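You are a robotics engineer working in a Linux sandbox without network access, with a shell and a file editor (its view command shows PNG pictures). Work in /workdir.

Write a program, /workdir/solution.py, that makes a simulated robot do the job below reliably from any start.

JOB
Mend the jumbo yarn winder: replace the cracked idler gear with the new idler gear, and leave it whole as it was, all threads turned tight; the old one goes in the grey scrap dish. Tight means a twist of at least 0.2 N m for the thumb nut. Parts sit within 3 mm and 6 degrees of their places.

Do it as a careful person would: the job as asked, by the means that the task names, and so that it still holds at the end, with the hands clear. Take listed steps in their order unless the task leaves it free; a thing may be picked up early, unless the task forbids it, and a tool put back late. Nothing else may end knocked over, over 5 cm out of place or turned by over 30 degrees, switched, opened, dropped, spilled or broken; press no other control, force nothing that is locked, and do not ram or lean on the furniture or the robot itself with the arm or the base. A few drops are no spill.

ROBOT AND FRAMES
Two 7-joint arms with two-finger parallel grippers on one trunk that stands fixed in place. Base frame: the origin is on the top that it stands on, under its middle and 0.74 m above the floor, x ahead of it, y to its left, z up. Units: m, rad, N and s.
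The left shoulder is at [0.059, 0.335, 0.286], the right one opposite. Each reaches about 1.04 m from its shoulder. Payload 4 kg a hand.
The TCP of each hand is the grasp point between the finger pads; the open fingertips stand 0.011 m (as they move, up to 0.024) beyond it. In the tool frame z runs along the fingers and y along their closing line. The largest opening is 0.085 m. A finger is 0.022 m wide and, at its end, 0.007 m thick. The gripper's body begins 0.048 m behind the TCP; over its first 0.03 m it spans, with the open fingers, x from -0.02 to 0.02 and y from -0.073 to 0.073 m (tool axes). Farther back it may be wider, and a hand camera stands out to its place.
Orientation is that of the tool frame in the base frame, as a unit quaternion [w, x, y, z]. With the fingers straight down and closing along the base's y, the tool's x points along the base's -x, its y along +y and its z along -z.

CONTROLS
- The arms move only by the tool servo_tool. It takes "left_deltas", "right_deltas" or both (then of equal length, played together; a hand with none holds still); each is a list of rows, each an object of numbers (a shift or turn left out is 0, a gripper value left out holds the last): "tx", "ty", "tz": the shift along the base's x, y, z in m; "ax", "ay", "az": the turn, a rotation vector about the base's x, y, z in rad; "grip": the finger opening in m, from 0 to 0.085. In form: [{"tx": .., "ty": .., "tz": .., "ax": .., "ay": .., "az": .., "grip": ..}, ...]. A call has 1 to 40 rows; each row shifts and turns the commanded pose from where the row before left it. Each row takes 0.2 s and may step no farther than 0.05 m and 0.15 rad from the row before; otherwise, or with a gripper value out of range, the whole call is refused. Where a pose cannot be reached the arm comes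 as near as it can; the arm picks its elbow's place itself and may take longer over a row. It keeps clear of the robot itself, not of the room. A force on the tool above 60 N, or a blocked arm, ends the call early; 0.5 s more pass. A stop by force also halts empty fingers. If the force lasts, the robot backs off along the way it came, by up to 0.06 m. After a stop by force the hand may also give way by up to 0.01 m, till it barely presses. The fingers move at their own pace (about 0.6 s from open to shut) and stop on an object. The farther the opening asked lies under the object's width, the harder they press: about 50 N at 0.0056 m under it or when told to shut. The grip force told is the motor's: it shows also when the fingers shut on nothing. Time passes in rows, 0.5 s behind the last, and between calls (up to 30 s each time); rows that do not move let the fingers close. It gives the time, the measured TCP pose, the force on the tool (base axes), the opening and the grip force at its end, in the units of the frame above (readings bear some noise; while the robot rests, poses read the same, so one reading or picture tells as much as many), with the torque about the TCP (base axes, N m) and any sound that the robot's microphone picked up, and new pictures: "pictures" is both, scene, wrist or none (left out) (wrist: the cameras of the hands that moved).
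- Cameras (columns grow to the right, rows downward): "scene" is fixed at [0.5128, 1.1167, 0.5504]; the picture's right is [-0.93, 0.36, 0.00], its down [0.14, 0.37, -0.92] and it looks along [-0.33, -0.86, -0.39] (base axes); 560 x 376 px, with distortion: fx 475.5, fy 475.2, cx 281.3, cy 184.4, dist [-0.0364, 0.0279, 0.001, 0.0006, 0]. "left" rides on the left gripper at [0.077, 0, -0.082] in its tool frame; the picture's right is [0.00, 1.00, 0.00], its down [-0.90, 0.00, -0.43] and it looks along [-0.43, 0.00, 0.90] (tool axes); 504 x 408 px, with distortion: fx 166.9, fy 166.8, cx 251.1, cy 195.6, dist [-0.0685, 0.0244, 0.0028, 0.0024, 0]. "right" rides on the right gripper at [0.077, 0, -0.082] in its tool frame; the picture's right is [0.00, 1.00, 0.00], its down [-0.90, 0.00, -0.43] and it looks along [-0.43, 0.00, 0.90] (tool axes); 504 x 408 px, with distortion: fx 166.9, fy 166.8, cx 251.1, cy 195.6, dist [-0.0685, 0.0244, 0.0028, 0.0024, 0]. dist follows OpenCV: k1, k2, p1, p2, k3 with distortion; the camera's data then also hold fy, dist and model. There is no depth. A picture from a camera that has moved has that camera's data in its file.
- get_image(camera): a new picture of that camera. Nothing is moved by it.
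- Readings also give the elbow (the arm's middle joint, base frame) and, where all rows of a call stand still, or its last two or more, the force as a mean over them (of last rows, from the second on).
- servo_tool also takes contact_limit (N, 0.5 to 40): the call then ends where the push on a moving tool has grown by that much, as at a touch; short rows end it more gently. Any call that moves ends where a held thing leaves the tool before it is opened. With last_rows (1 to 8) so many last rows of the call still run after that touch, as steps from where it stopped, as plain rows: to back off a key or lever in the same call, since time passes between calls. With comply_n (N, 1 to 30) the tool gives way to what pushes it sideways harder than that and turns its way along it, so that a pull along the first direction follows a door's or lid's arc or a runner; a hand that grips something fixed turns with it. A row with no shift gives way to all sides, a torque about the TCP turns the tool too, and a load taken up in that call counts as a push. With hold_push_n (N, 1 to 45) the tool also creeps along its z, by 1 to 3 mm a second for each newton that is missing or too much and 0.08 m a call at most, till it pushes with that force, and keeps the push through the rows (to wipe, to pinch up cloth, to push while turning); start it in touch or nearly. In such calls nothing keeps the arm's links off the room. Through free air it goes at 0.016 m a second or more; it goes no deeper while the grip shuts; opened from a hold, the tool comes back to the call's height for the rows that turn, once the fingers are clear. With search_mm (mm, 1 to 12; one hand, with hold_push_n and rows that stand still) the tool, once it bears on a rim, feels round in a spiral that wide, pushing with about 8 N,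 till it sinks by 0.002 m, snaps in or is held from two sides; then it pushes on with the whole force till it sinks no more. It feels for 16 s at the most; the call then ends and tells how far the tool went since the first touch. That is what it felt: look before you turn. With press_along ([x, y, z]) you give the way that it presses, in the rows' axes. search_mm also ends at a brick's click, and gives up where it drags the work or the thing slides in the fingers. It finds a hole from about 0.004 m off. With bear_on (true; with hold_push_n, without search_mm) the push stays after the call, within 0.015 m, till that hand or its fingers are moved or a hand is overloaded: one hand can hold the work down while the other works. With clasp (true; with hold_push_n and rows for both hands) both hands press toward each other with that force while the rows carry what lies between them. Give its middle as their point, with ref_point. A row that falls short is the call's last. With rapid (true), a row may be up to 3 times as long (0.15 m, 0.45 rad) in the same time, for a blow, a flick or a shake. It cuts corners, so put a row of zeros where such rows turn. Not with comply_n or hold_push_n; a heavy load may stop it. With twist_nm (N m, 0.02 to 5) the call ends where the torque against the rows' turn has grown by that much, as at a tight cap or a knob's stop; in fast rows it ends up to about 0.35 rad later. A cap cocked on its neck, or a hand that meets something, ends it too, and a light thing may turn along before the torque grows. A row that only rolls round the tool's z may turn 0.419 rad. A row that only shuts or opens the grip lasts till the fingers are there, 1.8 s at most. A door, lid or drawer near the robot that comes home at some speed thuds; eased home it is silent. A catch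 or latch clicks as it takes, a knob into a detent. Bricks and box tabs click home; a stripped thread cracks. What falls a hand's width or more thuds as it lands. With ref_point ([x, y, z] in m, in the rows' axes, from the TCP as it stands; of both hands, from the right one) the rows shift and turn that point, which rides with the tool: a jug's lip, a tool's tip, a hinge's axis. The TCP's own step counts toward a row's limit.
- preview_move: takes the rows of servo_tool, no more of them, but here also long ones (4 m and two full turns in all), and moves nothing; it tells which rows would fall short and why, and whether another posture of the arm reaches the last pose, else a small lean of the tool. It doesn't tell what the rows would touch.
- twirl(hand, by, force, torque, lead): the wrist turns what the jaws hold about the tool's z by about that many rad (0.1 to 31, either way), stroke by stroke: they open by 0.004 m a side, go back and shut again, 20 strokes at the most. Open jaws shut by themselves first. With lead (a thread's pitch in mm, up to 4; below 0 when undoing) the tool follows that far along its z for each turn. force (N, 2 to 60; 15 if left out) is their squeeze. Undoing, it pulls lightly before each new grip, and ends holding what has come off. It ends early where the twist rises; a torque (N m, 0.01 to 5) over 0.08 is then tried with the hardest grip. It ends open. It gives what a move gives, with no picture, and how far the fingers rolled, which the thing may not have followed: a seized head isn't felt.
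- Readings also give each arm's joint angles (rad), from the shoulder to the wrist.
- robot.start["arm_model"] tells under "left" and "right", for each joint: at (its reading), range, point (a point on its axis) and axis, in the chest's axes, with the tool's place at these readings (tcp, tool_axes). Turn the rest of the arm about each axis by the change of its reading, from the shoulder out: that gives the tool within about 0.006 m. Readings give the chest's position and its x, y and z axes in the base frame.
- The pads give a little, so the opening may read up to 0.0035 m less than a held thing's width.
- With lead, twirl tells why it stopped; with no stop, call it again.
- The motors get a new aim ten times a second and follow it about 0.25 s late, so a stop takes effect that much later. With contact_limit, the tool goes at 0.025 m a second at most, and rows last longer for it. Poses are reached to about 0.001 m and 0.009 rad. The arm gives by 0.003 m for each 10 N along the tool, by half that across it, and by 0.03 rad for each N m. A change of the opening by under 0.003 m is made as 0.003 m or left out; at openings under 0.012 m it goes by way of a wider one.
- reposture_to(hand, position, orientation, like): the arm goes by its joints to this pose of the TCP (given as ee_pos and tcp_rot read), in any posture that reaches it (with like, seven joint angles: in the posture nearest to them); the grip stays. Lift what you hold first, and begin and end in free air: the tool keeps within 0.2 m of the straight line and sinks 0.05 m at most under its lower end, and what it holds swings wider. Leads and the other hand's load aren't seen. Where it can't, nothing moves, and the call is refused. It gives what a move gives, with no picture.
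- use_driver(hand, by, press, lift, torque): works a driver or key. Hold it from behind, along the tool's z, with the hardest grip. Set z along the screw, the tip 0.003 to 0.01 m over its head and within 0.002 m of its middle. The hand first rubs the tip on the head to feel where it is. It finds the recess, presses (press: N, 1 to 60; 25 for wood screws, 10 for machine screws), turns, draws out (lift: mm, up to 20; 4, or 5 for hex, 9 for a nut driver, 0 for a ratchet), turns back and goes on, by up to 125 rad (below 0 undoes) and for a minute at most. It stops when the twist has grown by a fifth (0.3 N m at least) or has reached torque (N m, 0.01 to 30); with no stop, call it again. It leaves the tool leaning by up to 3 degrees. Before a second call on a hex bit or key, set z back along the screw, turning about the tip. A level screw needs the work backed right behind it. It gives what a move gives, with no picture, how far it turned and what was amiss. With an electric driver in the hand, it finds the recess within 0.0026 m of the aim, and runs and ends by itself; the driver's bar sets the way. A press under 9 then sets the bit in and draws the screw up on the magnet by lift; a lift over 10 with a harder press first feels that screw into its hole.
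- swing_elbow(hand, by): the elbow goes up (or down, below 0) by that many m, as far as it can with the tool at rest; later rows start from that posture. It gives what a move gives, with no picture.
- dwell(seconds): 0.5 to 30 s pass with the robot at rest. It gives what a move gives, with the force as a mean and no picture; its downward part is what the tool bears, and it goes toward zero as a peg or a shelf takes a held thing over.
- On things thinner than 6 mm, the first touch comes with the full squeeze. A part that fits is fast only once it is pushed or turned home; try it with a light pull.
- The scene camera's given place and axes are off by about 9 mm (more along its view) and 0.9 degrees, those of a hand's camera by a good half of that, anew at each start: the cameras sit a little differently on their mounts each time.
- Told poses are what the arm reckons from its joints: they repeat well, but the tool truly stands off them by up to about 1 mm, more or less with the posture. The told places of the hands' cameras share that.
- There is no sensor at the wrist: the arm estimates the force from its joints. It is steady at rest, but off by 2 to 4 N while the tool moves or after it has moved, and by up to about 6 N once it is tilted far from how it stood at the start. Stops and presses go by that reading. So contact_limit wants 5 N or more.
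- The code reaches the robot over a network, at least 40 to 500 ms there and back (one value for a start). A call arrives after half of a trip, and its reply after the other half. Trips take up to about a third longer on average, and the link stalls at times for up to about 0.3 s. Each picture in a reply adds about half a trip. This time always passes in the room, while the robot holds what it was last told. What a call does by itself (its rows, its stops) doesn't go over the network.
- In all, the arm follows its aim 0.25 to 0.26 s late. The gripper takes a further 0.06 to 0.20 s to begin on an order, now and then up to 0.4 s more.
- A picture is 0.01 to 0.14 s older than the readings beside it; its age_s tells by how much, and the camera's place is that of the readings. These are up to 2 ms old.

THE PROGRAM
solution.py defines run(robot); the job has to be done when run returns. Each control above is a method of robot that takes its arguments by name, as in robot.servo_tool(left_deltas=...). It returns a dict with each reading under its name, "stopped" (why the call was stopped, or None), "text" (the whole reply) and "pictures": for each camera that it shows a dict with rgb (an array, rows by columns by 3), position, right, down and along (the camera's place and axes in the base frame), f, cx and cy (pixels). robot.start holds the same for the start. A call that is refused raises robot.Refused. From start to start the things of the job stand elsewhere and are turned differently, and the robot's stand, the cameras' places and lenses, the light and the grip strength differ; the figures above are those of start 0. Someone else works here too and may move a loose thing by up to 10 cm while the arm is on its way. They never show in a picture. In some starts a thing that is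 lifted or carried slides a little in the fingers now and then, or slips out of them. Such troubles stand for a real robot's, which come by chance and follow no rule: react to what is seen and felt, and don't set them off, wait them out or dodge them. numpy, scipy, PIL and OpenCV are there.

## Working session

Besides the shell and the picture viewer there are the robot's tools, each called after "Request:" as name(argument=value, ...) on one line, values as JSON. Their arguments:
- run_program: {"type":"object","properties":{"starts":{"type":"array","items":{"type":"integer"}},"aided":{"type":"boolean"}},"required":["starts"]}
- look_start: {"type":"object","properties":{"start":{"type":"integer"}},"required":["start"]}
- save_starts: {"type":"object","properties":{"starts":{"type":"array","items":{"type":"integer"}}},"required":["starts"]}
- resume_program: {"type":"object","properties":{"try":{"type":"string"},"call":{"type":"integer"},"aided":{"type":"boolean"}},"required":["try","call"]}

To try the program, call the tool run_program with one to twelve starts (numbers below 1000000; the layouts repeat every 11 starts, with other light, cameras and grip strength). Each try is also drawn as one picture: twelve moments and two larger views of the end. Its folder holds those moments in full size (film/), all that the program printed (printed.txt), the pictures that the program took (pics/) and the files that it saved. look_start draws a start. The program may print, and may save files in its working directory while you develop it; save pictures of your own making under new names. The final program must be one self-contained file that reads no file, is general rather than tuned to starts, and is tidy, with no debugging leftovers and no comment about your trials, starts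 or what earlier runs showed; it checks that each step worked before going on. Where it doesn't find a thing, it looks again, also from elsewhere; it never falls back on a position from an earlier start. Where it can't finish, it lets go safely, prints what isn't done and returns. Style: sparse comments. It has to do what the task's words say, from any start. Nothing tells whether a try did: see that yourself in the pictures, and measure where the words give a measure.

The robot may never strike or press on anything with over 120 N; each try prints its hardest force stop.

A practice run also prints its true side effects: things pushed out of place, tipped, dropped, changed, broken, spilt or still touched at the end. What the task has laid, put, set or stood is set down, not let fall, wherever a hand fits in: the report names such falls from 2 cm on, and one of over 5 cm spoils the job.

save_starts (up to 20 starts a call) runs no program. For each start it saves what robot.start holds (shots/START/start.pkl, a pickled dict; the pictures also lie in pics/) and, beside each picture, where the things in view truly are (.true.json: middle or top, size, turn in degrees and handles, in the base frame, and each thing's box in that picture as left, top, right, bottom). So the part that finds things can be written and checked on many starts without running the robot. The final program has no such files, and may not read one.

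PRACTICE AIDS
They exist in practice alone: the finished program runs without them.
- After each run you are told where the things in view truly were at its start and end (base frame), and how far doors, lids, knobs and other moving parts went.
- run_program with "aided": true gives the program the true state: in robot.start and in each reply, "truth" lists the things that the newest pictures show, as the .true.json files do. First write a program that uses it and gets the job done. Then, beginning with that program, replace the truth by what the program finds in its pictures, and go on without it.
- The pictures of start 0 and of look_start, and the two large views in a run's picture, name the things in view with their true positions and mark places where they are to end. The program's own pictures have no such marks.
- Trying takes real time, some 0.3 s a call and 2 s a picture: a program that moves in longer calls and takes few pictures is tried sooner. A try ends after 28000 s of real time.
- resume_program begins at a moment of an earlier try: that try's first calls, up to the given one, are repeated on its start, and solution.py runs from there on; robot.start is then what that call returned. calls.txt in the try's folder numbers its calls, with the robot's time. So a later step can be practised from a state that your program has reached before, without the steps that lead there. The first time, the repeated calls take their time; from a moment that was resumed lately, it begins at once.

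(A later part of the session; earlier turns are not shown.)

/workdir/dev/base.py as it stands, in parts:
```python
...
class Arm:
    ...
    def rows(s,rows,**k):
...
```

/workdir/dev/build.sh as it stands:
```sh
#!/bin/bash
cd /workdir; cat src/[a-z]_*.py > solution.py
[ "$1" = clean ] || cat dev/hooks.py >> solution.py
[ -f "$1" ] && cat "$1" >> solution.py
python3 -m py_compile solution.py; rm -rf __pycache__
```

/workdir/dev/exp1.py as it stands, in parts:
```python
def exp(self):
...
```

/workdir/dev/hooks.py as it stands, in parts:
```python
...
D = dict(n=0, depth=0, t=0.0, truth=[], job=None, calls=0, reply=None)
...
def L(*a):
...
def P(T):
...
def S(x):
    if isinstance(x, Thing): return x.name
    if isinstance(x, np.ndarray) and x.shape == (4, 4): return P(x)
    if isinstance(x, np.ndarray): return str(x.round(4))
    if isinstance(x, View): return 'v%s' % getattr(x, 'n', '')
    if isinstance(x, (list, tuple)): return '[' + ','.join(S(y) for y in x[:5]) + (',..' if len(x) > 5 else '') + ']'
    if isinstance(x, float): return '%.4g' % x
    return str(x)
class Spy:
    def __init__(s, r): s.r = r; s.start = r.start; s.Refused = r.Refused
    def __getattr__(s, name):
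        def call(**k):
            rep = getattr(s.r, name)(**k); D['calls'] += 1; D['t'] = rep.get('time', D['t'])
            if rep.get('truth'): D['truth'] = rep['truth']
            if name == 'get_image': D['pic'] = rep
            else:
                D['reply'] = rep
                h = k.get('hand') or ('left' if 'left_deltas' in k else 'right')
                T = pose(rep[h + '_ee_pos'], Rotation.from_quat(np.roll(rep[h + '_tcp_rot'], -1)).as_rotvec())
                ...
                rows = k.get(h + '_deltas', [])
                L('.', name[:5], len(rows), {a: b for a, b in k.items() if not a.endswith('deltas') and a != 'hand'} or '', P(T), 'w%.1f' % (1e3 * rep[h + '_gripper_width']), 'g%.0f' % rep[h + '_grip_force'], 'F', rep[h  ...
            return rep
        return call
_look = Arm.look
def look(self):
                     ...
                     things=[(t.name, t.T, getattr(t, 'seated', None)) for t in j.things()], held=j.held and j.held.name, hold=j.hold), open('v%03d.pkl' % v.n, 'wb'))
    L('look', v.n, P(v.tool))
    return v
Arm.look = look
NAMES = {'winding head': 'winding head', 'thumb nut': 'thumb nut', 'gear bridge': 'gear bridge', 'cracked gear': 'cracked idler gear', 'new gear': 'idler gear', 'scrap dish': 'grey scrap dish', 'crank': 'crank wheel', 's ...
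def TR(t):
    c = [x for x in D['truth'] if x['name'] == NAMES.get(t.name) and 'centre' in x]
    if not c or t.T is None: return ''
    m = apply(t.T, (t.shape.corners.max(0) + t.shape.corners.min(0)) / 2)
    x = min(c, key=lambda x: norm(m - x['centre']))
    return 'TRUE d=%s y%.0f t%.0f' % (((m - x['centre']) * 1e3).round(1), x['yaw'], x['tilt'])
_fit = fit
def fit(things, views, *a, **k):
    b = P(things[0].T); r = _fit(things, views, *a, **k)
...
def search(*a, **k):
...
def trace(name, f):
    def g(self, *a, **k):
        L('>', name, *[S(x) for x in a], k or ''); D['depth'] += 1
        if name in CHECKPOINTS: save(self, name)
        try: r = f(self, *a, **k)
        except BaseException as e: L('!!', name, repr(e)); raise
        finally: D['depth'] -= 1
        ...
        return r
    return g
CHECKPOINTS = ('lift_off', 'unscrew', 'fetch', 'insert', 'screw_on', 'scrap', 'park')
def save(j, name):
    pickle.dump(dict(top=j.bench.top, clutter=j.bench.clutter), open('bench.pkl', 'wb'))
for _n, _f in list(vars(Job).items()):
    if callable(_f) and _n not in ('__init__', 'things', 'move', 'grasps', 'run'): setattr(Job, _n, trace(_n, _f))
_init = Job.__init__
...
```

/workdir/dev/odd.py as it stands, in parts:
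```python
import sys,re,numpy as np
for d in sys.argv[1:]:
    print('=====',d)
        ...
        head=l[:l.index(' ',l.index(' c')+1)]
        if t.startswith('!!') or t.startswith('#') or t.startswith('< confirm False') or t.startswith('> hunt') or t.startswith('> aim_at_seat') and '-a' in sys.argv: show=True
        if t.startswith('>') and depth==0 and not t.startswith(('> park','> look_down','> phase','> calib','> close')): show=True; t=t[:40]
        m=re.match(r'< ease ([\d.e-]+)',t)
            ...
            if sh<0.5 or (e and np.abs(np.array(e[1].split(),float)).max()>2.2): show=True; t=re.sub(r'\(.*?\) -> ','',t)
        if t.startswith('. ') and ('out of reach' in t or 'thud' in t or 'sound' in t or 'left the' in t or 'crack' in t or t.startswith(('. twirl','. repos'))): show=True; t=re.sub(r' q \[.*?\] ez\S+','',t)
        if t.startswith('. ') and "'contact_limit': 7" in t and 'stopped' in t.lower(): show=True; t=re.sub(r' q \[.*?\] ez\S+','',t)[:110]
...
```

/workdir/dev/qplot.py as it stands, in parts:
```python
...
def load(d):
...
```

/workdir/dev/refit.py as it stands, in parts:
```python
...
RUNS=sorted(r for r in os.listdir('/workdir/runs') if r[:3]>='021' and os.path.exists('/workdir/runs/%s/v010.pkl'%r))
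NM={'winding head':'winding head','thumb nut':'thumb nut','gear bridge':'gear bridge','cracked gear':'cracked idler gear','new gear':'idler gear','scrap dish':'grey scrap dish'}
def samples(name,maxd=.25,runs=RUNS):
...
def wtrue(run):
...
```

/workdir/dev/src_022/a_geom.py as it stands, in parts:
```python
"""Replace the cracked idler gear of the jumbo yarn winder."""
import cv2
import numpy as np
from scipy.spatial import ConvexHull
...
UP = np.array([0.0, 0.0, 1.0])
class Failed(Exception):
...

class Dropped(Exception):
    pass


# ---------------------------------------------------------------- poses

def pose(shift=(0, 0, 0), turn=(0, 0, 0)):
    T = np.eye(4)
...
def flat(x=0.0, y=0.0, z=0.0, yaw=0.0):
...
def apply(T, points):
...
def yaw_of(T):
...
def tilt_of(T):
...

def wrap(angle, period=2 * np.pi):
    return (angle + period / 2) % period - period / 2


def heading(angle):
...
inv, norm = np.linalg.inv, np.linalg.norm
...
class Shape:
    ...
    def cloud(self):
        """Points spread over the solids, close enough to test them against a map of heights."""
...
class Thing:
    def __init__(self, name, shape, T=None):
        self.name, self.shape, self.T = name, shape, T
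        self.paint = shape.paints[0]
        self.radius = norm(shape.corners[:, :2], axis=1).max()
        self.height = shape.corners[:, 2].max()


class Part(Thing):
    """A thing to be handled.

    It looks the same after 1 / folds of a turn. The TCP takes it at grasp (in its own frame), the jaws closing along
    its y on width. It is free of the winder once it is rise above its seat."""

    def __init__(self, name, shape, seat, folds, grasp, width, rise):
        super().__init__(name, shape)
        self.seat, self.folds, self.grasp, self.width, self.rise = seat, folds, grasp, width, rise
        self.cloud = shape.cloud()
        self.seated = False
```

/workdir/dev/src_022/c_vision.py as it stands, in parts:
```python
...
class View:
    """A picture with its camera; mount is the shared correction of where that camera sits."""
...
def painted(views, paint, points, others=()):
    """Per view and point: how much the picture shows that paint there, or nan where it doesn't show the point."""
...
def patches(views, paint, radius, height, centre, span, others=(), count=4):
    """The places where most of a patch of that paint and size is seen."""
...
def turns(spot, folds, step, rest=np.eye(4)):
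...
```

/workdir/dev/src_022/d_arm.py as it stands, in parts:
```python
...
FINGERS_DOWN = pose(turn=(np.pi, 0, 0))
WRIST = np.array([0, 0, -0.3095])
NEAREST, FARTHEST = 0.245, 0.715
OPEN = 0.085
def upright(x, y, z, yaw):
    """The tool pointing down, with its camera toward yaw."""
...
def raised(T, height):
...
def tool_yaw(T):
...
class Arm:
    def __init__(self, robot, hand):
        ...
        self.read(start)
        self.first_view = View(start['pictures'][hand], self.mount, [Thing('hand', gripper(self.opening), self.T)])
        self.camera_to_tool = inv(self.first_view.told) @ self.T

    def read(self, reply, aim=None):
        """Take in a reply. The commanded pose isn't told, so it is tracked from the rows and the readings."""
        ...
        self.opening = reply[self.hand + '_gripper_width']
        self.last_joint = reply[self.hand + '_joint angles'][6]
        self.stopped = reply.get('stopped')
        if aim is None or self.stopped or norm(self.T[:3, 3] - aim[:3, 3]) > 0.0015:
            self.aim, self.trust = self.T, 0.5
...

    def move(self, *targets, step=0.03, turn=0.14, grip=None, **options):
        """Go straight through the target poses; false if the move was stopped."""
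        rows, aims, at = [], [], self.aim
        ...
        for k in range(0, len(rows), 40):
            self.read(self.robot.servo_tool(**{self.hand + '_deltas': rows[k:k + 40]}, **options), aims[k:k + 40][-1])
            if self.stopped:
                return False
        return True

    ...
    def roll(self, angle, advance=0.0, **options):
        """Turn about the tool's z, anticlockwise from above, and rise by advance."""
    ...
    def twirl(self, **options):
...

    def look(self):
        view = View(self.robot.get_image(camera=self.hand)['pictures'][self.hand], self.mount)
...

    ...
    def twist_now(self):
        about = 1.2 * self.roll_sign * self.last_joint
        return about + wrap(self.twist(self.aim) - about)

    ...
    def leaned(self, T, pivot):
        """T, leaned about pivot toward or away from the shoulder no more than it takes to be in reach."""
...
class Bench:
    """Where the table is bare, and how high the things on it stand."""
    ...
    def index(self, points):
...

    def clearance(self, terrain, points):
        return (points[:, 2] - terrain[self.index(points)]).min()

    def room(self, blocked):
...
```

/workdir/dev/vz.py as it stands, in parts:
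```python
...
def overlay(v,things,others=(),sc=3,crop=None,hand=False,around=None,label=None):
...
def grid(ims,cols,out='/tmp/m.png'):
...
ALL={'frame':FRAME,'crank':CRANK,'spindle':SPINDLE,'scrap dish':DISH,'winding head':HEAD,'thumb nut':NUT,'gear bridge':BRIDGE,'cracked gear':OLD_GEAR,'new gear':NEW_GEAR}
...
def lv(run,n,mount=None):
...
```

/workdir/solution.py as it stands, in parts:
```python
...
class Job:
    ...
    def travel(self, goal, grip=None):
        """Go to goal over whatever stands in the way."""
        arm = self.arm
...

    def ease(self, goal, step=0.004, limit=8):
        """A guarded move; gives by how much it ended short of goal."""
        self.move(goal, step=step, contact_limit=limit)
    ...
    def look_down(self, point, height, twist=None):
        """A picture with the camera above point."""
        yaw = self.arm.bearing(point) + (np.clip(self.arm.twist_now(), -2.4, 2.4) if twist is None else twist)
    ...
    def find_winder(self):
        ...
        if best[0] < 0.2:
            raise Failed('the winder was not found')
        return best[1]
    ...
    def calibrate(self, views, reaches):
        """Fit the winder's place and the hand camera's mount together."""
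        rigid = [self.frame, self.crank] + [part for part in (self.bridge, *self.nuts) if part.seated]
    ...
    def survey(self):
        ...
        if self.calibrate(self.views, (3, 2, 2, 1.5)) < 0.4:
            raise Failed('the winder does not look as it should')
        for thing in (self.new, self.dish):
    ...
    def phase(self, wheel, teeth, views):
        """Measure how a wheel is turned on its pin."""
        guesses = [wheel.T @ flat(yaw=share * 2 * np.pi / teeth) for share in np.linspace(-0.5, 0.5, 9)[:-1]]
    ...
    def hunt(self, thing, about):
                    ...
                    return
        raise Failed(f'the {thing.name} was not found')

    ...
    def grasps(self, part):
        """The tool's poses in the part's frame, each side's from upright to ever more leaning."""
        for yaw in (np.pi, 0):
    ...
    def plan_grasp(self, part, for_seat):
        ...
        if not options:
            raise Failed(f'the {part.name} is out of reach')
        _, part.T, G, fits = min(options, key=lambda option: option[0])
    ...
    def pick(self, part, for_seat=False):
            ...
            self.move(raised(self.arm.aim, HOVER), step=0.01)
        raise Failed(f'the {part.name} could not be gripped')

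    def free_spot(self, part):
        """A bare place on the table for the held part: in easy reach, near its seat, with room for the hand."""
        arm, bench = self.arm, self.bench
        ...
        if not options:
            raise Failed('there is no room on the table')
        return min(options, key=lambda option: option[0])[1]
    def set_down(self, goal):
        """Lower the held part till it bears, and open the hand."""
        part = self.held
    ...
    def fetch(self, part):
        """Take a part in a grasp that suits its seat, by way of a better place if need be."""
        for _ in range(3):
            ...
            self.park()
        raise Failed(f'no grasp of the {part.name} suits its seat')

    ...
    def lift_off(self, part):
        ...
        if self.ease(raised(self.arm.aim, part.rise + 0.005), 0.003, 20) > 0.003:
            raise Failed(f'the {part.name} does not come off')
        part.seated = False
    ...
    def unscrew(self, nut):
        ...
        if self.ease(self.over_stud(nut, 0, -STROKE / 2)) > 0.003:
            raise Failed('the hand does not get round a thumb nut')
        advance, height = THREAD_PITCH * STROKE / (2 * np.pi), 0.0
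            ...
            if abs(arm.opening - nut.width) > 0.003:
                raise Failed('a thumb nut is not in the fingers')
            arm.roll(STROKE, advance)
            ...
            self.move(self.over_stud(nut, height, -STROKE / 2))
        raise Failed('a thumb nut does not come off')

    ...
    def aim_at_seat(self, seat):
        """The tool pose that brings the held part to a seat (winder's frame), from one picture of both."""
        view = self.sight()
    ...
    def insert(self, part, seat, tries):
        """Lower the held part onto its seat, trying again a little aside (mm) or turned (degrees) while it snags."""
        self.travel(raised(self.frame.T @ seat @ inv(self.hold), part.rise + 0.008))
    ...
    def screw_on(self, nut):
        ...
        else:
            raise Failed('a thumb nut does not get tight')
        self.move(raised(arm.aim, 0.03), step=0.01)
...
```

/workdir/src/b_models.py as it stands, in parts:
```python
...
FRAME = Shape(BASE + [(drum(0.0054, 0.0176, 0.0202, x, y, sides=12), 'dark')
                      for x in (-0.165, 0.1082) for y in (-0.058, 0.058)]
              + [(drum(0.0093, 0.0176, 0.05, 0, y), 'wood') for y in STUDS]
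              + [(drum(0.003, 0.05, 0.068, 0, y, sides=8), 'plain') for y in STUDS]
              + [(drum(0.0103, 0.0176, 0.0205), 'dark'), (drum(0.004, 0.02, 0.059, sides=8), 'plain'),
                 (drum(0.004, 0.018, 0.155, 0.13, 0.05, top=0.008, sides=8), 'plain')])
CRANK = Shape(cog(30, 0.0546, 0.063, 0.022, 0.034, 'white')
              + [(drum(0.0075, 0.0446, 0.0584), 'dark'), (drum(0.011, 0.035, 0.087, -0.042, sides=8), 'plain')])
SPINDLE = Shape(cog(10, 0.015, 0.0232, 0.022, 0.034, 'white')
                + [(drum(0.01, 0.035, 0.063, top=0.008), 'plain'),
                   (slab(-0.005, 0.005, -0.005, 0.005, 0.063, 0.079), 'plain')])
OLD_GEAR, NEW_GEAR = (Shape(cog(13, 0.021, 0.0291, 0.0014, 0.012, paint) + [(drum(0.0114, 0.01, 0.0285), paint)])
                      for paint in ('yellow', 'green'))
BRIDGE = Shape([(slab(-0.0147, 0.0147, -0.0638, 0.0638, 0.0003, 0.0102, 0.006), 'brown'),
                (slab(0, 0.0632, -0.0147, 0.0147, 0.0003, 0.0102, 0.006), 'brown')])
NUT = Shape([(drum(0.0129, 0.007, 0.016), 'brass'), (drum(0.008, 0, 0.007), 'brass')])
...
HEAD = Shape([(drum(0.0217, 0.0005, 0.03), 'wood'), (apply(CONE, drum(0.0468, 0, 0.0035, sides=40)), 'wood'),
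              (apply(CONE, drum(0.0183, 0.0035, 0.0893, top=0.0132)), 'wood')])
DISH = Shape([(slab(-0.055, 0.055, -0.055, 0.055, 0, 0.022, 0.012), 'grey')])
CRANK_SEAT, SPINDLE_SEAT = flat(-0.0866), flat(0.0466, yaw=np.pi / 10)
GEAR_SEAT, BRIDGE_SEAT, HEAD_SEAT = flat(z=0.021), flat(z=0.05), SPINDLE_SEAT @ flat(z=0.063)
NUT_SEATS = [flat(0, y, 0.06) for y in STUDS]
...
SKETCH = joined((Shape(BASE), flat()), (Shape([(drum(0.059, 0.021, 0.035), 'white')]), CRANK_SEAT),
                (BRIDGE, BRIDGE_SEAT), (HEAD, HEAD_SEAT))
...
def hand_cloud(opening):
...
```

```bash
cd /workdir && python3 - <<'EOF'
p='src/d_arm.py'; s=open(p).read()
s=s.replace("self.last_joint = reply[self.hand + '_joint angles'][6]","self.joints = np.array(reply[self.hand + '_joint angles'])")
s=s.replace("self.roll_sign * self.last_joint","self.roll_sign * self.joints[6]")
s=s.replace('''        """Go straight through the target poses; false if the move was stopped."""''','''        """Go straight through the target poses; false if the move was stopped or fell short."""''')
s=s.replace('''            self.read(self.robot.servo_tool(**{self.hand + '_deltas': rows[k:k + 40]}, **options), aims[k:k + 40][-1])
            if self.stopped:
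                return False
''','''            aim = aims[k:k + 40][-1]
            self.read(self.robot.servo_tool(**{self.hand + '_deltas': rows[k:k + 40]}, **options), aim)
            if self.stopped or apart(self.T, aim) > 0.01:
                return False
''')
s=s.replace("norm(self.T[:3, 3] - aim[:3, 3]) > 0.0015","apart(self.T, aim) > 0.0015")
s=s.replace('''    def look(self):''','''    def wound_up(self):
        """Whether the shoulder has flipped over, so that its first and third joint stand the long way round."""
        return abs(self.joints[0]) + abs(self.joints[2]) > 3.5 or abs(self.joints[0]) > 2.9

    def unwind(self):
        like = self.joints * (1, -1, 1, 1, 1, 1, 1)
        like[[0, 2]] = wrap(like[[0, 2]] + np.pi)
        orientation = np.roll(Rotation.from_matrix(self.T[:3, :3]).as_quat(), 1)
        with suppress(self.robot.Refused):
            self.read(self.robot.reposture_to(hand=self.hand, position=self.T[:3, 3].tolist(),
                                              orientation=orientation.tolist(), like=like.tolist()))

    def look(self):''')
s=s.replace('''    def clearance(self, terrain, points):
        return (points[:, 2] - terrain[self.index(points)]).min()
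''','''    def clearance(self, terrain, points, table=True):
        below = terrain[self.index(points)]
        return np.min(points[:, 2] - below, where=table | (below > 0), initial=1.0)

    def is_bare(self, view, spot, radius, others):
        """Whether a picture shows only table about a spot; if it doesn't, the spot counts as clutter from now on."""
        near = norm(self.grid - spot, axis=-1) < radius
        seen = painted([view], 'table', self.grid[near][None], others)
        if (seen < 0.2).sum() < 20:
            return True
        self.clutter[near] = np.maximum(self.clutter[near], 0.03)
        return False
''')
open(p,'w').write(s)
p='src/a_geom.py'; s=open(p).read()
s=s.replace('import cv2\n','from contextlib import suppress\n\nimport cv2\n',1)
s=s.replace('''def wrap(''','''def apart(A, B):
    return norm(A[:3, 3] - B[:3, 3])


def wrap(''')
s=s.replace('''class Dropped(Exception):
    pass
''','''class Dropped(Exception):
    pass


class Slid(Exception):
    pass
''')
s=s.replace('''    def __init__(self, name, shape, T=None):
        self.name, self.shape, self.T = name, shape, T
        self.paint = shape.paints[0]
        self.radius = norm(shape.corners[:, :2], axis=1).max()
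        self.height = shape.corners[:, 2].max()
''','''    """A shape at the pose T. It looks the same after 1 / folds of a turn."""

    def __init__(self, name, shape, T=None, folds=1):
        self.name, self.shape, self.T, self.folds = name, shape, T, folds
        self.paint = shape.paints[0]
        self.radius = norm(shape.corners[:, :2], axis=1).max()
        self.height = shape.corners[:, 2].max()
        self.seated = False

    def at(self, T):
        return Thing(self.name, self.shape, T, self.folds)
''')
s=s.replace('''    It looks the same after 1 / folds of a turn. The TCP takes it at grasp (in its own frame), the jaws closing along
    its y on width. It is free of the winder once it is rise above its seat."""''','''    The TCP takes it at grasp (in its own frame), the jaws closing along its y on width. It is free of the winder once
    it is rise above its seat."""''')
s=s.replace('''        super().__init__(name, shape)
        self.seat, self.folds, self.grasp, self.width, self.rise = seat, folds, grasp, width, rise
        self.cloud = shape.cloud()
        self.seated = False
''','''        super().__init__(name, shape, folds=folds)
        self.seat, self.grasp, self.width, self.rise = seat, grasp, width, rise
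        self.cloud = shape.cloud()
''')
open(p,'w').write(s)
EOF
cat > src/e_job.py <<'EOF'


# ---------------------------------------------------------------- the job

HIGH, HOVER = 0.31, 0.065
STROKE, THREAD_PITCH = 5.0, 0.001
ADVANCE = THREAD_PITCH * STROKE / (2 * np.pi)
ON_TABLE, ON_SEAT = (0.01, 0.01, 0.0005, 0, 0, 0.2), (0.0006, 0.0006, 0.0005, 0, 0, 0.2)
DISH_FLOOR = 0.003


class Job:
    def __init__(self, robot):
        self.robot = robot
        self.arms = [Arm(robot, hand) for hand in ('left', 'right')]
        self.first_views = [View(robot.start['pictures']['scene'], np.zeros(6))] + [a.first_view for a in self.arms]
        self.arm, self.bench = None, Bench()
        self.frame, self.dish = Thing('frame', FRAME), Thing('scrap dish', DISH, folds=4)
        self.crank, self.spindle = Thing('crank', CRANK, folds=30), Thing('spindle', SPINDLE, folds=10)
        self.head = Part('winding head', HEAD, HEAD_SEAT, 1, (0.0155, 0, 0.087), 0.0325, 0.016)
        self.nuts = [Part('thumb nut', NUT, seat, 16, (0, 0, 0.0275), 0.027, 0.008) for seat in NUT_SEATS]
        self.bridge = Part('gear bridge', BRIDGE, BRIDGE_SEAT, 1, (0.031, 0, 0.0255), 0.03, 0.029)
        self.old, self.new = (Part(name, shape, GEAR_SEAT, 13, (0, 0, 0.041), 0.0236, 0.038)
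                              for name, shape in (('cracked gear', OLD_GEAR), ('new gear', NEW_GEAR)))
        self.parts = [self.head, *self.nuts, self.bridge, self.old, self.new]
        self.held, self.hold, self.slid, self.fallen = None, None, False, None

    def things(self, *but):
        return [thing for thing in (self.frame, self.crank, self.spindle, self.dish, *self.parts)
                if thing.T is not None and thing not in (self.fallen, *but)]

    # ---- moving

    def move(self, *targets, **options):
        arrived = self.arm.move(*targets, **options)
        if self.held:
            self.held.T = self.arm.T @ self.hold
            if self.arm.opening < self.held.width - 0.008 or 'left the' in (self.arm.stopped or ''):
                self.held, self.fallen = None, self.held
                raise Dropped
        return arrived

    def lifts(self, poses, grip):
        """How far each tool pose has to rise to clear what stands there, and the arm's own fold."""
        body = hand_cloud(max(self.arm.opening, grip or 0))
        if self.held:
            body = np.vstack([body, apply(self.hold, self.held.cloud)])
        terrain = self.bench.terrain(self.things(self.held), 0.015)
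        clearances = np.array([self.bench.clearance(terrain, apply(T, body)) for T in poses])
        wrists = np.array([apply(T, WRIST) for T in poses]) - self.arm.shoulder
        unfolded = np.sqrt(np.maximum(NEAREST ** 2 - norm(wrists[:, :2], axis=1) ** 2, 0)) - wrists[:, 2]
        return np.maximum((0.012 if self.held else 0.025) - clearances, unfolded)

    def path(self, goal, grip):
        route = self.arm.route(goal)
        levels, lifts = np.array([T[2, 3] for T in route]), self.lifts(route, grip)
        needed = levels + (lifts if self.held else np.maximum(lifts, 0))
        needed[[0, -1]] = np.maximum(needed, levels)[[0, -1]]
        steps = np.abs(np.subtract.outer(*[np.arange(len(route))] * 2))
        heights = (needed - 0.02 * np.maximum(steps - 1, 0)).max(1)
        poses = [raised(T, lift) for T, lift in zip(route, heights - levels)]
        return [self.arm.leaned(T, T[:3, 3]) for T in (poses[0], *poses, poses[-1])] + [goal]

    def rise(self, height):
        T = raised(self.arm.aim, max(0, height - self.arm.aim[2, 3]))
        self.move(self.arm.leaned(T, T[:3, 3]))

    def travel(self, goal, grip=None):
        """Go to goal over whatever stands in the way."""
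        for again in (False, True):
            if self.arm.wound_up() and (again or not self.held):
                self.rise(0.36)
                self.arm.unwind()
            if self.move(*self.path(goal, grip), step=0.04, grip=grip):
                return
        raise Failed('the arm does not get where it should')

    def ease(self, goal, step=0.004, limit=8):
        """A guarded move; gives by how much it ended short of goal."""
        self.move(goal, step=step, contact_limit=limit)
        return apart(self.arm.T, goal)

    def let_go(self):
        part, self.held = self.held, None
        self.arm.grip(part.width + 0.012)
        self.move(raised(self.arm.aim, 0.02), raised(self.arm.aim, HOVER), step=0.01)

    # ---- finding things

    def look_down(self, point, height, twist=None):
        """A picture with the camera above point."""
        arm, grip = self.arm, None if self.held else OPEN
        yaw = arm.bearing(point) + (np.clip(arm.twist_now(), -2.4, 2.4) if twist is None else twist)
        T = upright(*(np.r_[point[:2], height] - 0.04 * heading(yaw)), yaw)
        T = raised(T, max(0, self.lifts([T], grip)[0]))
        self.travel(arm.leaned(T, T[:3, 3]), grip)
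        return arm.look()

    def look_round(self, T, height, spread):
        """Four pictures from all sides, and from places along the x of T."""
        first = np.sign(self.arm.twist_now()) or 1
        return [self.look_down(apply(T, (x * spread, 0, 0)), height, first * twist)
                for x, twist in ((0, 2.35), (-1, 0.8), (1, -0.8), (0, -2.35))]

    def find_winder(self):
        views, best = self.first_views, (0.0, None)
        for bearing in (None, 0.0, 0.8, 1.5):
            if bearing is not None:
                for arm in self.arms:
                    outward = bearing * np.sign(arm.shoulder[1])
                    arm.move(*arm.route(upright(*(arm.shoulder + 0.35 * heading(outward))[:2], 0.42, outward)))
                views = [arm.look() for arm in self.arms]
            for spot in patches(views, 'white', 0.055, 0.035, (0.3, 0), 0.9, count=12):
                guesses = turns(spot, 1, np.pi / 18, inv(CRANK_SEAT))
                best = max(best, search(SKETCH, views, guesses, span=0.024, gap=4), key=lambda found: found[0])
            if best[0] > 0.35:
                break
        if best[0] < 0.2:
            raise Failed('the winder was not found')
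        return best[1]

    def calibrate(self, views):
        """Fit the winder's place and the hand camera's mount together."""
        rigid = [self.frame, self.crank] + [part for part in (self.bridge, *self.nuts) if part.seated]
        riders = [self.spindle] + [part for part in self.parts if part.seated and part not in rigid]
        before = self.frame.T
        if fit(rigid, views, (0.01, 0.01, 0, 0, 0, 0.05), self.things(*rigid), calibrate=True) < 0.4:
            raise Failed('the winder does not look as it should')
        for thing in riders:
            thing.T = self.frame.T @ inv(before) @ thing.T

    def phase(self, wheel, views):
        """Measure how a wheel is turned on its pin."""
        yaws = np.linspace(-np.pi, np.pi, max(8, 64 // wheel.folds), endpoint=False) / wheel.folds
        others = self.things(wheel)
        best = search(wheel.shape, views, [wheel.T @ flat(yaw=yaw) for yaw in yaws], others, span=0.001, gap=1.5)[1]
        if best is not None:
            trial = wheel.at(best)
            fit([trial], views, ON_SEAT, others, (2, 1.5, 1.5))
            wheel.T = wheel.T @ flat(yaw=yaw_of(inv(wheel.T) @ trial.T))

    def survey(self):
        guess = self.find_winder()
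        self.arm, idle = sorted(self.arms, key=lambda arm: norm(guess[:3, 3] - arm.shoulder))
        outward = np.sign(idle.shoulder[1]) * np.pi / 3
        aside = (idle.shoulder + 0.3 * heading(outward))[:2]
        idle.move(*idle.route(upright(*aside, 0.45, outward + np.clip(idle.twist_now(), -2, 2))), step=0.045)
        self.bench.clutter[:] = Bench.TALLEST
        views = self.look_round(guess, HIGH, 0.08)
        nearby = [guess @ flat(yaw=yaw) for yaw in np.radians(np.arange(-12, 13, 3))]
        sketch = Thing('winder', SKETCH, search(SKETCH, views, nearby, span=0.024, gap=4)[1])
        if sketch.T is None:
            raise Failed('the winder was not found')
        fit([sketch], views, (0.01, 0.01, 0, 0, 0, 0.05), reaches=(10, 8, 6, 4, 3), calibrate=True)
        self.frame.T, self.crank.T, self.spindle.T = sketch.T, sketch.T @ CRANK_SEAT, sketch.T @ SPINDLE_SEAT
        for part in (self.head, *self.nuts, self.bridge, self.old):
            part.T, part.seated = sketch.T @ part.seat, True
        self.phase(self.crank, views)
        self.calibrate(views)
        self.phase(self.head, views)
        for thing in (self.new, self.dish):
            self.spot(thing, views, guess[:3, 3], 0.6)
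        views += self.first_views[1:]
        self.bench.survey(views, self.things())
        for thing in (self.new, self.dish):
            if thing.T is None:
                hints = patches(self.first_views, thing.paint, min(thing.radius, 0.05), 0.015, guess[:2, 3], 0.6,
                                self.things(), count=3)
                views.append(self.hunt(thing, guess[:3, 3], hints))
                self.bench.survey(views, self.things())

    def spot(self, thing, views, centre, span):
        """Find a thing that stands on the table within span of centre, in these pictures."""
        others = self.things(thing)
        spots = patches(views, thing.paint, min(thing.radius, 0.05), min(thing.height / 2, 0.03), centre, span, others)
        step = 7 if thing.shape is NUT else min(0.005 / thing.radius, np.pi / 2 / thing.folds)
        guesses = [T for spot in (centre, *spots) for T in turns((*spot[:2], 0), thing.folds, step)]
        score, T = search(thing.shape, views, guesses, others)
        trial = thing.at(T)
        if score < 0.25 or fit([trial], views, ON_TABLE, others) < 0.5:
            return False
        thing.T = trial.T
        return True

    def hunt(self, thing, about, hints=()):
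        """Look for a thing from above, from more places while it isn't found; gives the picture that shows it."""
        ring = [about + far * heading(way) for far in (0.12, 0.3) for way in np.arange(4) * np.pi / 2]
        for k, point in enumerate([*hints, about, *ring]):
            if point[0] > 0.05 and 0.15 < norm((point - self.arm.shoulder)[:2]) < 0.72:
                view = self.look_down(point, 0.2, (0.0, 1.5, -1.5)[k % 3])
                if self.spot(thing, [view], point, 0.3):
                    return view
        raise Failed(f'the {thing.name} was not found')

    def is_there(self, thing, view):
        """Whether a picture shows a thing about where it should be; if so, its pose is refined."""
        trial = thing.at(thing.T)
        slack, reaches = (ON_SEAT, (3, 2, 1.5)) if thing.seated else (ON_TABLE, (6, 4, 3, 2, 1.5))
        if fit([trial], [view], slack, self.things(thing), reaches) < 0.45 or apart(trial.T, thing.T) > 0.006:
            return False
        thing.T = trial.T
        return True

    def confirm(self, thing):
        """Look whether a loose thing is where it should be; if it isn't, find it."""
        view = self.arm.look()
        if self.is_there(thing, view) or thing.seated:
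            return True
        if not self.spot(thing, [view], thing.T[:3, 3], 0.15):
            self.hunt(thing, thing.T[:3, 3])
        return False

    def sight(self):
        """Measure the held part in the fingers, and notice if it has slid there; gives the picture."""
        part, view = self.held, self.arm.look()
        others, pads = self.things(part), view.tool @ flat(z=0.015)
        spin = 0.1 if part.folds == 13 else 0.003
        firm = part.at(view.tool @ self.hold)
        share = fit([firm], [view], (0.003, 0.0007, 0.0004, 0.003, 0.01, spin), others, (3, 2, 1.5, 1.5), pads)
        guesses = [pads @ pose((0, 0, z), (0, pitch, 0)) @ inv(pads) @ firm.T
                   for z in np.arange(-0.003, 0.013, 0.003) for pitch in np.radians(np.arange(-24, 25, 6))]
        loose = part.at(search(part.shape, [view], guesses, others, span=0.005, gap=1.5)[1])
        slack = (0.004, 0.0007, 0.004, 0.005, 0.1, spin)
        if loose.T is not None and fit([loose], [view], slack, others, (3, 2, 1.5, 1.5), pads) > share + 0.15:
            firm, self.slid = loose, True
        part.T, self.hold = firm.T, inv(view.tool) @ firm.T
        return view

    def recover(self):
        """Find the part that has slipped out of the hand."""
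        part = self.fallen
        part.seated = False
        self.look_round(flat(*part.T[:2, 3]), 0.2, 0.0)
        self.hunt(part, part.T[:3, 3])
        self.fallen = None

    # ---- picking and placing

    def grasps(self, part):
        """The tool's poses in the part's frame, each side's from upright to ever more leaning."""
        for yaw in (np.pi, 0):
            yield [upright(*part.grasp, yaw) @ pose((0, 0, 0.024), (0, lean, 0)) @ flat(z=-0.024 - 0.011 * abs(lean))
                   for lean in sorted(np.radians(np.arange(-40, 41)), key=abs)]

    def suits_seat(self, part, G):
        if part in self.nuts:
            return tilt_of(G @ FINGERS_DOWN) < 0.01
        tool = self.frame.T @ part.seat @ G
        return tilt_of(G @ FINGERS_DOWN) < 0.1 and self.arm.reaches(tool) and abs(self.arm.twist(tool)) < 2.65

    def plan_grasp(self, part):
        """The best tool pose in the part's frame to take it."""
        arm, body, options = self.arm, hand_cloud(part.width + 0.014), []
        terrain = self.bench.terrain(self.things(part), 0.005)
        for k in range(1 if part.seated else part.folds):
            T = part.T @ flat(yaw=2 * np.pi * k / part.folds)
            for side, leanings in enumerate(self.grasps(part)):
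                usable = [G for G in leanings if arm.reaches(T @ G)]
                fitting = next((G for G in usable if self.suits_seat(part, G)), None)
                for G in usable[:1] if fitting is None else [fitting]:
                    twist = abs(arm.twist(T @ G))
                    clearance = 1 if part.seated else self.bench.clearance(terrain, apply(T @ G, body), table=False)
                    cost = (2 * (fitting is None) + 100 * max(0, 0.005 - clearance) + 3 * tilt_of(G @ FINGERS_DOWN)
                            + 0.5 * side + 0.1 * twist + 20 * max(0, twist - 2.65))
                    options.append((cost, T, G))
        if not options:
            raise Failed(f'the {part.name} is out of reach')
        _, part.T, G = min(options, key=lambda option: option[0])
        return G

    def take_hold(self, part, hold):
        self.held, self.hold, self.slid = part, hold, False
        self.sight()

    def pick(self, part):
        """Take a part and lift it free; tells whether this grasp will do for putting it on its seat."""
        opening = part.width + (0.026 if part is self.head else 0.014)
        for _ in range(6):
            G = self.plan_grasp(part)
            self.travel(raised(part.T @ G, HOVER), opening)
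            if not self.confirm(part):
                continue
            self.move(raised(part.T @ G, 0.04))
            if self.ease(part.T @ G) < 0.002:
                self.arm.grip(0)
                if abs(self.arm.opening - part.width) < 0.003:
                    self.take_hold(part, inv(G))
                    if self.ease(raised(self.arm.aim, part.rise + 0.005 if part.seated else 0.01), 0.003, 20) > 0.003:
                        raise Failed(f'the {part.name} does not come off')
                    part.seated = False
                    return self.suits_seat(part, G)
                self.arm.grip(opening)
            self.move(raised(self.arm.aim, HOVER), step=0.01)
        raise Failed(f'the {part.name} could not be gripped')

    def free_spot(self, part):
        """A bare place on the table for the held part: in easy reach, near its seat, with room for the hand."""
        arm, bench, others = self.arm, self.bench, self.things(part)
        tops = np.maximum(bench.heights(others), bench.clutter)
        loose = bench.heights([thing for thing in (self.dish, *self.parts) if thing in others and not thing.seated])
        margins = ((~bench.top, 0.05), (tops > 0, 0.025), (tops > 0.1, 0.06),
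                   (loose > 0, 0.09 if part is self.head else 0.045))
        lack = sum(np.maximum(0, min(part.radius, 0.065) + margin - bench.room(blocked)) for blocked, margin in margins)
        out = norm((bench.grid - arm.shoulder)[..., :2], axis=-1)
        cost = 20 * (lack + np.maximum(0, np.abs(out - 0.45) - 0.17)) + norm(bench.grid - self.frame.T[:3, 3], axis=-1)
        cost[~bench.top | (tops > 0) | (bench.grid[..., 0] < 0.05)] = np.inf
        terrain, body, options = bench.terrain(others, 0.01), hand_cloud(part.width + 0.02), []
        for _ in range(12):
            k = np.unravel_index(cost.argmin(), cost.shape)
            spot, price = bench.grid[k], cost[k]
            cost[norm(bench.grid - spot, axis=-1) < 0.025] = np.inf
            for twist in np.linspace(-2.4, 2.4, 9):
                T = flat(*spot, arm.bearing(spot) + twist - tool_yaw(inv(self.hold)))
                tool = T @ inv(self.hold)
                squeeze = max(0, 0.02 - bench.clearance(terrain, apply(tool, body), table=False))
                if np.isfinite(price) and arm.reaches(tool):
                    options.append((price + 20 * squeeze + 0.01 * abs(twist - arm.twist_now()), T))
        if not options:
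            raise Failed('there is no room on the table')
        return min(options, key=lambda option: option[0])[1]

    def set_down(self, goal):
        """Lower the held part till it bears, and open the hand."""
        part = self.held
        self.move(raised(goal, 0.02), step=0.015)
        self.ease(raised(goal, -0.008), 0.002, 6)
        if self.arm.T[2, 3] - goal[2, 3] > 0.003:
            self.ease(raised(goal, -0.008), 0.002, 8)
        part.T = flat(*part.T[:2, 3], 0, yaw_of(part.T))
        self.let_go()

    def park(self):
        part = self.held
        for _ in range(3):
            T = self.free_spot(part)
            self.travel(raised(T @ inv(self.hold), 0.04))
            if self.bench.is_bare(self.sight(), T[:3, 3], min(part.radius, 0.065) + 0.01, self.things()):
                break
        self.set_down(T @ inv(self.hold))
        self.confirm(part)

    def fetch(self, part):
        """Take a part in a grasp that suits its seat, by way of a better place if need be."""
        for _ in range(3):
            if self.pick(part):
                return
            self.park()
        raise Failed(f'no grasp of the {part.name} suits its seat')

    # ---- taking apart

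    def take_off(self, part):
        if part.seated:
            self.pick(part)
            part.seat = flat(*part.seat[:3, 3], yaw_of(inv(self.frame.T) @ part.T)) if part is self.head else part.seat
            self.park()

    def measure(self):
        self.spindle.T = self.frame.T @ flat(*SPINDLE_SEAT[:3, 3], yaw_of(self.head.seat))
        views = self.look_round(self.frame.T, 0.14, 0.06)
        self.calibrate(views)
        for wheel in (self.crank, self.spindle, self.old):
            self.phase(wheel, views)

    def over_stud(self, nut, height, twist):
        stud = apply(self.frame.T @ nut.seat, (0, 0, height))
        return self.arm.leaned(upright(*(stud + nut.grasp), self.arm.bearing(stud) + twist), stud + 0.011 * UP)

    def unscrew(self, nut):
        if not nut.seated:
            return
        arm, height = self.arm, 0.0
        self.travel(raised(self.over_stud(nut, 0, -STROKE / 2), 0.03), nut.width + 0.012)
        if self.ease(self.over_stud(nut, 0, -STROKE / 2)) > 0.003:
            raise Failed('the hand does not get round a thumb nut')
        for stroke in range(16):
            arm.grip(0)
            if abs(arm.opening - nut.width) > 0.003:
                raise Failed('a thumb nut is not in the fingers')
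            arm.roll(STROKE, ADVANCE)
            height = min(height + ADVANCE, 0.006)
            if stroke >= 6:
                low = arm.T
                self.held, self.hold = nut, inv(low) @ raised(self.frame.T @ nut.seat, height)
                if self.ease(raised(low, 0.008), 0.001, 8) < 0.002:
                    nut.seated = False
                    self.take_hold(nut, self.hold)
                    return self.park()
                self.move(low)
                self.held = None
            arm.grip(nut.width + 0.009)
            arm.roll(-STROKE)
            self.move(self.over_stud(nut, height, -STROKE / 2))
        raise Failed('a thumb nut does not come off')

    def in_dish(self):
        gear = apply(inv(self.dish.T) @ self.old.T, (0, 0, 0.01))
        return np.abs(gear[:2]).max() < 0.035 and gear[2] < 0.03

    def scrap(self):
        """Lay the cracked gear in the dish."""
        arm, gear = self.arm, self.old

        def over_dish():
            centre = self.dish.T[:3, 3] + DISH_FLOOR * UP
            T = flat(*centre, arm.bearing(centre) + twist - tool_yaw(inv(self.hold)))
            tool = arm.leaned(T @ inv(self.hold), centre)
            return raised(tool, centre[2] - apply(tool @ self.hold, gear.shape.corners)[:, 2].min())

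        for _ in range(3):
            if self.in_dish():
                return
            self.pick(gear)
            twist = np.clip(arm.twist_now(), -1, 1)
            for _ in range(4):
                self.travel(raised(over_dish(), 0.05))
                self.sight()
                if self.confirm(self.dish):
                    break
            self.set_down(over_dish())
            self.confirm(self.dish)
            gear.T = raised(gear.T, DISH_FLOOR)
            self.confirm(gear)
        raise Failed('the cracked gear does not stay in the dish')

    # ---- putting together

    def aim_at_seat(self, seat):
        """The tool pose that brings the held part to a seat (winder's frame), from one picture of both."""
        view = self.sight()
        if self.slid:
            raise Slid
        marks = [thing.at(thing.T) for thing in (self.frame, self.crank)]
        slack = (0.001, 0.001, 0.0005, 0.002, 0.002, 0.003)
        fit(marks, [view], slack, self.things(self.frame, self.crank), (3, 2, 1.5))
        return marks[0].T @ seat @ inv(self.hold)

    def insert(self, part, seat, tries):
        """Lower the held part onto its seat, trying again a little aside (mm) or turned (degrees) while it snags."""
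        self.travel(raised(self.frame.T @ seat @ inv(self.hold), part.rise + 0.012))
        for x, y, yaw in tries:
            goal = self.aim_at_seat(seat @ flat(x / 1000, y / 1000, 0, np.radians(yaw)))
            self.move(raised(goal, part.rise + 0.005), raised(goal, part.rise + 0.002), step=0.002)
            self.ease(raised(goal, -0.002), 0.0015, 7)
            if self.arm.T[2, 3] - goal[2, 3] < 0.002:
                part.T, part.seated = self.frame.T @ seat, True
                self.let_go()
                if not self.is_there(part, self.arm.look()):
                    L('# not there')
                return
            self.move(raised(goal, part.rise + 0.008), step=0.004)
        raise Slid

    def fit_gear(self):
        """Put on the new gear, turned so that its teeth pass between those of both neighbours."""
        views = [self.look_down(self.frame.T[:3, 3], 0.12)]
        votes = 0
        for wheel, seat in ((self.crank, CRANK_SEAT), (self.spindle, SPINDLE_SEAT)):
            self.phase(wheel, views)
            votes += np.exp(-1j * wheel.folds * yaw_of(inv(self.frame.T @ seat) @ wheel.T))
        self.fetch(self.new)
        self.insert(self.new, GEAR_SEAT @ flat(yaw=np.angle(votes) / 13), ASIDE + [(0, 0, 7), (0, 0, -7)])

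    def fit_bridge(self):
        self.fetch(self.bridge)
        self.insert(self.bridge, BRIDGE_SEAT, ASIDE)

    def fit_head(self):
        self.phase(self.spindle, [self.look_down(self.spindle.T[:3, 3], 0.12, twist) for twist in (-0.8, 0.8)])
        self.fetch(self.head)
        seat = flat(*HEAD_SEAT[:3, 3], yaw_of(inv(self.frame.T) @ self.spindle.T))
        self.insert(self.head, seat, [(0, 0, yaw) for yaw in (0, 4, -4, 8, -8)])

    def start_thread(self, nut):
        """Set the held nut on its stud and turn it till it resists a pull."""
        arm = self.arm
        nut_yaw = arm.bearing(apply(self.frame.T, nut.seat[:3, 3])) + STROKE / 2 - tool_yaw(inv(self.hold))
        seat = nut.seat @ flat(yaw=nut_yaw - yaw_of(self.frame.T))
        stud = apply(self.frame.T @ seat, (0, 0, 0.007))
        self.travel(raised(arm.leaned(self.frame.T @ raised(seat, 0.006) @ inv(self.hold), stud), 0.012))
        for x, y, _ in ASIDE:
            goal = arm.leaned(self.aim_at_seat(seat @ flat(x / 1000, y / 1000, 0.006)), stud)
            self.move(raised(goal, 0.005), step=0.002)
            self.ease(raised(goal, -0.004), 0.001, 6)
            arm.roll(-STROKE, -ADVANCE)
            low = arm.T
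            if self.ease(raised(low, 0.006), 0.001, 7) > 0.003:
                self.move(low)
                self.held, nut.T, nut.seated = None, self.frame.T @ nut.seat, True
                return
            arm.roll(STROKE, 0.002)
        raise Slid

    def screw_on(self, nut):
        arm = self.arm
        self.fetch(nut)
        self.start_thread(nut)
        for stroke in range(1, 7):
            arm.grip(nut.width + 0.009)
            arm.roll(STROKE)
            self.move(self.over_stud(nut, 0.006 - stroke * ADVANCE, STROKE / 2))
            arm.grip(nut.width - 0.002)
            arm.roll(-STROKE, -ADVANCE)
        arm.grip(nut.width + 0.009)
        arm.roll(STROKE * 0.75)
        self.move(self.over_stud(nut, 0.001, STROKE / 4))
        if not any('twist' in arm.twirl(by=10, lead=1000 * THREAD_PITCH, torque=torque) for torque in (0.3, 0.3, 0.22)):
            raise Failed('a thumb nut does not get tight')
        self.move(raised(arm.aim, 0.03), step=0.01)

    def inspect(self):
        views = self.look_round(self.frame.T, 0.22, 0.0)
        for part in (self.new, self.bridge, *self.nuts, self.head):
            trial = part.at(part.T)
            share = fit([trial], views, (0.003, 0.003, 0.003, 0.05, 0.05, 0.1), self.things(part))
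            if share < 0.4 or apart(trial.T, self.frame.T @ part.seat) > 0.003 or tilt_of(trial.T) > 0.1:
                raise Failed(f'the {part.name} does not sit as it should')
        self.look_down(self.dish.T[:3, 3], 0.15, 0.0)
        self.confirm(self.dish)
        self.confirm(self.old)
        self.scrap()

    # ---- the steps

    def steps(self):
        return [('find the winder, the new gear and the dish', self.survey),
                ('take off the winding head', self.take_off, self.head),
                ('measure the winder', self.measure),
                *[('take off a thumb nut', self.unscrew, nut) for nut in self.nuts],
                ('take off the gear bridge', self.take_off, self.bridge),
                ('put the cracked gear in the dish', self.scrap),
                ('put on the new gear', self.fit_gear),
                ('put back the gear bridge', self.fit_bridge),
                *[('put back and tighten a thumb nut', self.screw_on, nut) for nut in self.nuts],
                ('put back the winding head', self.fit_head),
                ('check the result', self.inspect)]

    def persist(self, action, *args):
        """Do a step; begin it anew after a part has fallen, or has slid in the fingers."""
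        for _ in range(6):
            with suppress(Dropped, Slid):
                if self.fallen:
                    self.recover()
                if self.held:
                    self.park()
                return action(*args)
        raise Failed('a part keeps slipping or does not go onto its seat')

    def withdraw(self):
        with suppress(Failed, Dropped, self.robot.Refused):
            if self.held:
                self.park()
        with suppress(Failed, Dropped, self.robot.Refused):
            if self.arm and not self.held:
                self.arm.grip(max(self.arm.opening, 0.04))
                self.rise(HIGH)


ASIDE = [(0, 0, 0), (0, 0, 0), (1, 0, 0), (-1, 0, 0), (0, 1, 0), (0, -1, 0)]


def run(robot):
    job = Job(robot)
    steps = job.steps()
    try:
        while steps:
            job.persist(*steps[0][1:])
            del steps[0]
    except (Failed, robot.Refused) as reason:
        print(f'Stopped because {reason}. Not done:', '; '.join(step[0] for step in steps))
    job.withdraw()
EOF
python3 - <<'EOF'
p='/workdir/dev/hooks.py'; s=open(p).read()
s=s.replace('''    L('look', v.n, P(v.tool))
''','''    L('look', v.n, P(v.tool))
    for t in j.things():
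        c = [x for x in D['pic'].get('truth') or [] if x['name'] == NAMES.get(t.name) and 'centre' in x]
        if not c: continue
        T = v.tool @ j.hold if t is j.held else t.T
        m = apply(T, (t.shape.corners.max(0) + t.shape.corners.min(0)) / 2)
        x = min(c, key=lambda x: norm(m - x['centre'])); d = (x['centre'] - m) * 1e3
        if t.name == 'thumb nut' and len(c) == 1 and min(j.nuts, key=lambda n: norm(n.T[:3, 3] - x['centre'])) is not t: continue
        key = (id(t), tuple((d / 3).round()))
        if t.name not in ('crank', 'spindle') and (norm(d) > (2.5 if t is j.held else 5) or abs(x['tilt'] - np.degrees(tilt_of(T))) > 3) and key not in SEEN:
            SEEN.add(key); L('# OFF', t.name, 'held' if t is j.held else '', d.round(1), 'tool', (d @ v.tool[:3, :3]).round(1), 'tilt', x['tilt'], 'believed %.0f' % np.degrees(tilt_of(T)), 'v%d' % v.n)
''').replace("_look = Arm.look","SEEN = set()\n_look = Arm.look")
s=s.replace('''        if name in CHECKPOINTS: save(self, name)
''','''        if name == 'persist': save(self)
''')
a=s.index('CHECKPOINTS ='); b=s.index('for _n, _f in')
s=s[:a]+'''def state(j):
    ts = (j.frame, j.crank, j.spindle, j.dish, *j.parts)
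    return dict(top=np.packbits(j.bench.top), clutter=np.float16(j.bench.clutter), things=[(t.T, t.seated, getattr(t, 'seat', None)) for t in ts], hand=j.arm and j.arm.hand, mount=j.arm and j.arm.mount, step=D['step'], calls=D['calls'])
def save(j):
    pickle.dump(state(j), open('ck%02d.pkl' % D['step'], 'wb')); L('# step', D['step'], 'call', D['calls']); D['step'] += 1
D['step'] = 0
'''+s[b:]
s=s.replace("('__init__', 'things', 'move', 'grasps', 'run')","('__init__', 'things', 'move', 'grasps', 'steps', 'lifts', 'path', 'suits_seat', 'in_dish')")
s=s.replace("    if isinstance(x, float): return '%.4g' % x\n","    if isinstance(x, float): return '%.4g' % x\n    if callable(x): return x.__name__\n")
s=s.replace("        return r\n    return g\n","        if name == 'sight' and self.slid: L('# slid')\n        return r\n    g.__name__ = name\n    return g\n")
open(p,'w').write(s)
p='/workdir/dev/odd.py'; s=open(p).read()
s=s.replace("or t.startswith('#')","or t.startswith('#') and not t.startswith('# step')")
s=s.replace("""if t.startswith('>') and depth==0 and not t.startswith(('> park','> look_down','> phase','> calib','> close')): show=True; t=t[:40]""","""if t.startswith('> persist') and '-s' in sys.argv: show=True; t=t[10:40]""")
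s=s.replace("for d in sys.argv[1:]:","for d in [a for a in sys.argv[1:] if a[0]!='-']:").replace("('. twirl','. repos')","('. repos',)")
s=s.replace("""        if t.startswith('. ') and "'contact_limit': 7" in t and 'stopped' in t.lower(): show=True; t=re.sub(r' q \\[.*?\\] ez\\S+','',t)[:110]\n""","""        if t.startswith('> insert') or t.startswith('> start_thread'): k=0
        if t.startswith('> aim_at_seat'):
            k+=1
            if k>1: show=True; t='RETRY %d after %s'%(k,laststop)
        if t.startswith('. ') and 'contact_limit' in t: laststop=re.search(r'\\(.*?\\)',t)[0]
        if t.startswith('. twirl'): show=True; t='twirl '+t[t.index('fingers rolled'):][:70]
""")
open(p,'w').write(s)
EOF
dev/build.sh; cat > /tmp/t5.py <<'EOF'
import sys; sys.path.insert(0,'/workdir/dev')
from refit import *
import time
class R:  pass
for run in MOUNTS:
    r=R(); r.start=pickle.load(open('/workdir/runs/%s/start.pkl'%run,'rb')); j=Job(r); W=wtrue(run)
    m=pickle.load(open('/workdir/runs/%s/v004.pkl'%run,'rb'))['mount']; V=[lv(run,n,m) for n in range(4)]
    j.frame.T,j.crank.T,j.spindle.T=W,W@CRANK_SEAT,W@SPINDLE_SEAT
    for p in j.parts[:-1]: p.T,p.seated=W@p.seat,True
    j.calibrate(V); t=time.time(); j.phase(j.head,V); print(run,'head',np.degrees(yaw_of(inv(W)@j.head.T)).round(1),'%.1fs'%(time.time()-t),((m-MOUNTS[run])*1e3).round(1))
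    out=[]
    for f in sorted(glob.glob('/workdir/runs/%s/v*.pkl'%run)):
        v=lv(run,int(f[-7:-4]),m)
        if v.d['held'] and len(v.things)>6:
            for p,t in zip((j.frame,j.crank,j.spindle,j.dish,*j.parts),v.things): p.T=t.T
            j.held=min([p for p in j.parts if p.name==v.d['held']],key=lambda p:apart(p.T,v.tool)); j.hold=v.d['hold']; j.slid=False
            j.arm=R(); j.arm.look=lambda:v; t=time.time(); j.sight(); out.append('%s%s'%(f[-6:-4],'S' if j.slid else ''))
    print(' '.join(out),'%.1fs'%(time.time()-t))
EOF
python3 /tmp/t5.py
```

```text
021_start5 head 21.0 0.8s [ 0.4  1.9  0.7  4.4  0.8 -6.1]
05 06 12 13 14 16 17 18 21 22 25 26 27 31 32 35 36 37 38 41 42 44 45 49 50 0.3s
022_start0 head 96.3 0.9s [ 1.3  0.4  1.4  1.6 -4.5  4.7]
06S 07 13 14 15 17 18 19S 22 23 26 27 28 32 33S 36 37 40 41 44 45 47 48 52S 53 54S 55 56S 57S 0.3s
022_start1 head 19.1 0.7s [ 0.5  0.2  1.2  0.   2.  -4.5]
05 06 12 13 14 16 17 18 21 22 25 26 27 31 32 35 36 39 40 42S 43 47 48 0.3s
022_start3 head 15.1 0.7s [-0.   1.2  1.2  5.1  1.5  4.2]
14 15 21 22 23 25 26 27 30 31 34 35 36 37 38 42 43 46 47 50 51 53 54 58 59 60 61 62 63 0.3s
022_start4 head 28.6 0.8s [ 0.9  0.9  1.1  3.5 -1.  -4.7]
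05S 06 12 13 14 16 17S 18S 21 22 25 26 27 31 32 0.7s
```

```bash
cd /workdir && python3 - <<'EOF'
import sys; sys.path.insert(0,'/workdir/dev')
from refit import *
ims=[]
for run in ('022_start0','022_start4'):
    W=wtrue(run)
    for n in range(4):
        v=lv(run,n); ims.append(overlay(v,[Thing('h',HEAD,W@HEAD_SEAT)],sc=3,around=50,label=v.name))
for run,n in [('022_start0',6),('022_start0',19),('022_start0',33),('022_start0',54),('022_start4',5),('022_start4',17),('022_start4',18),('022_start1',42)]:
    v=lv(run,n); t=Thing('h',ALL[v.d['held']],v.tool@v.d['hold']); ims.append(overlay(v,[t],sc=3,around=50,label=v.name))
grid(ims,4)
EOF
```

```text
(no output)
```

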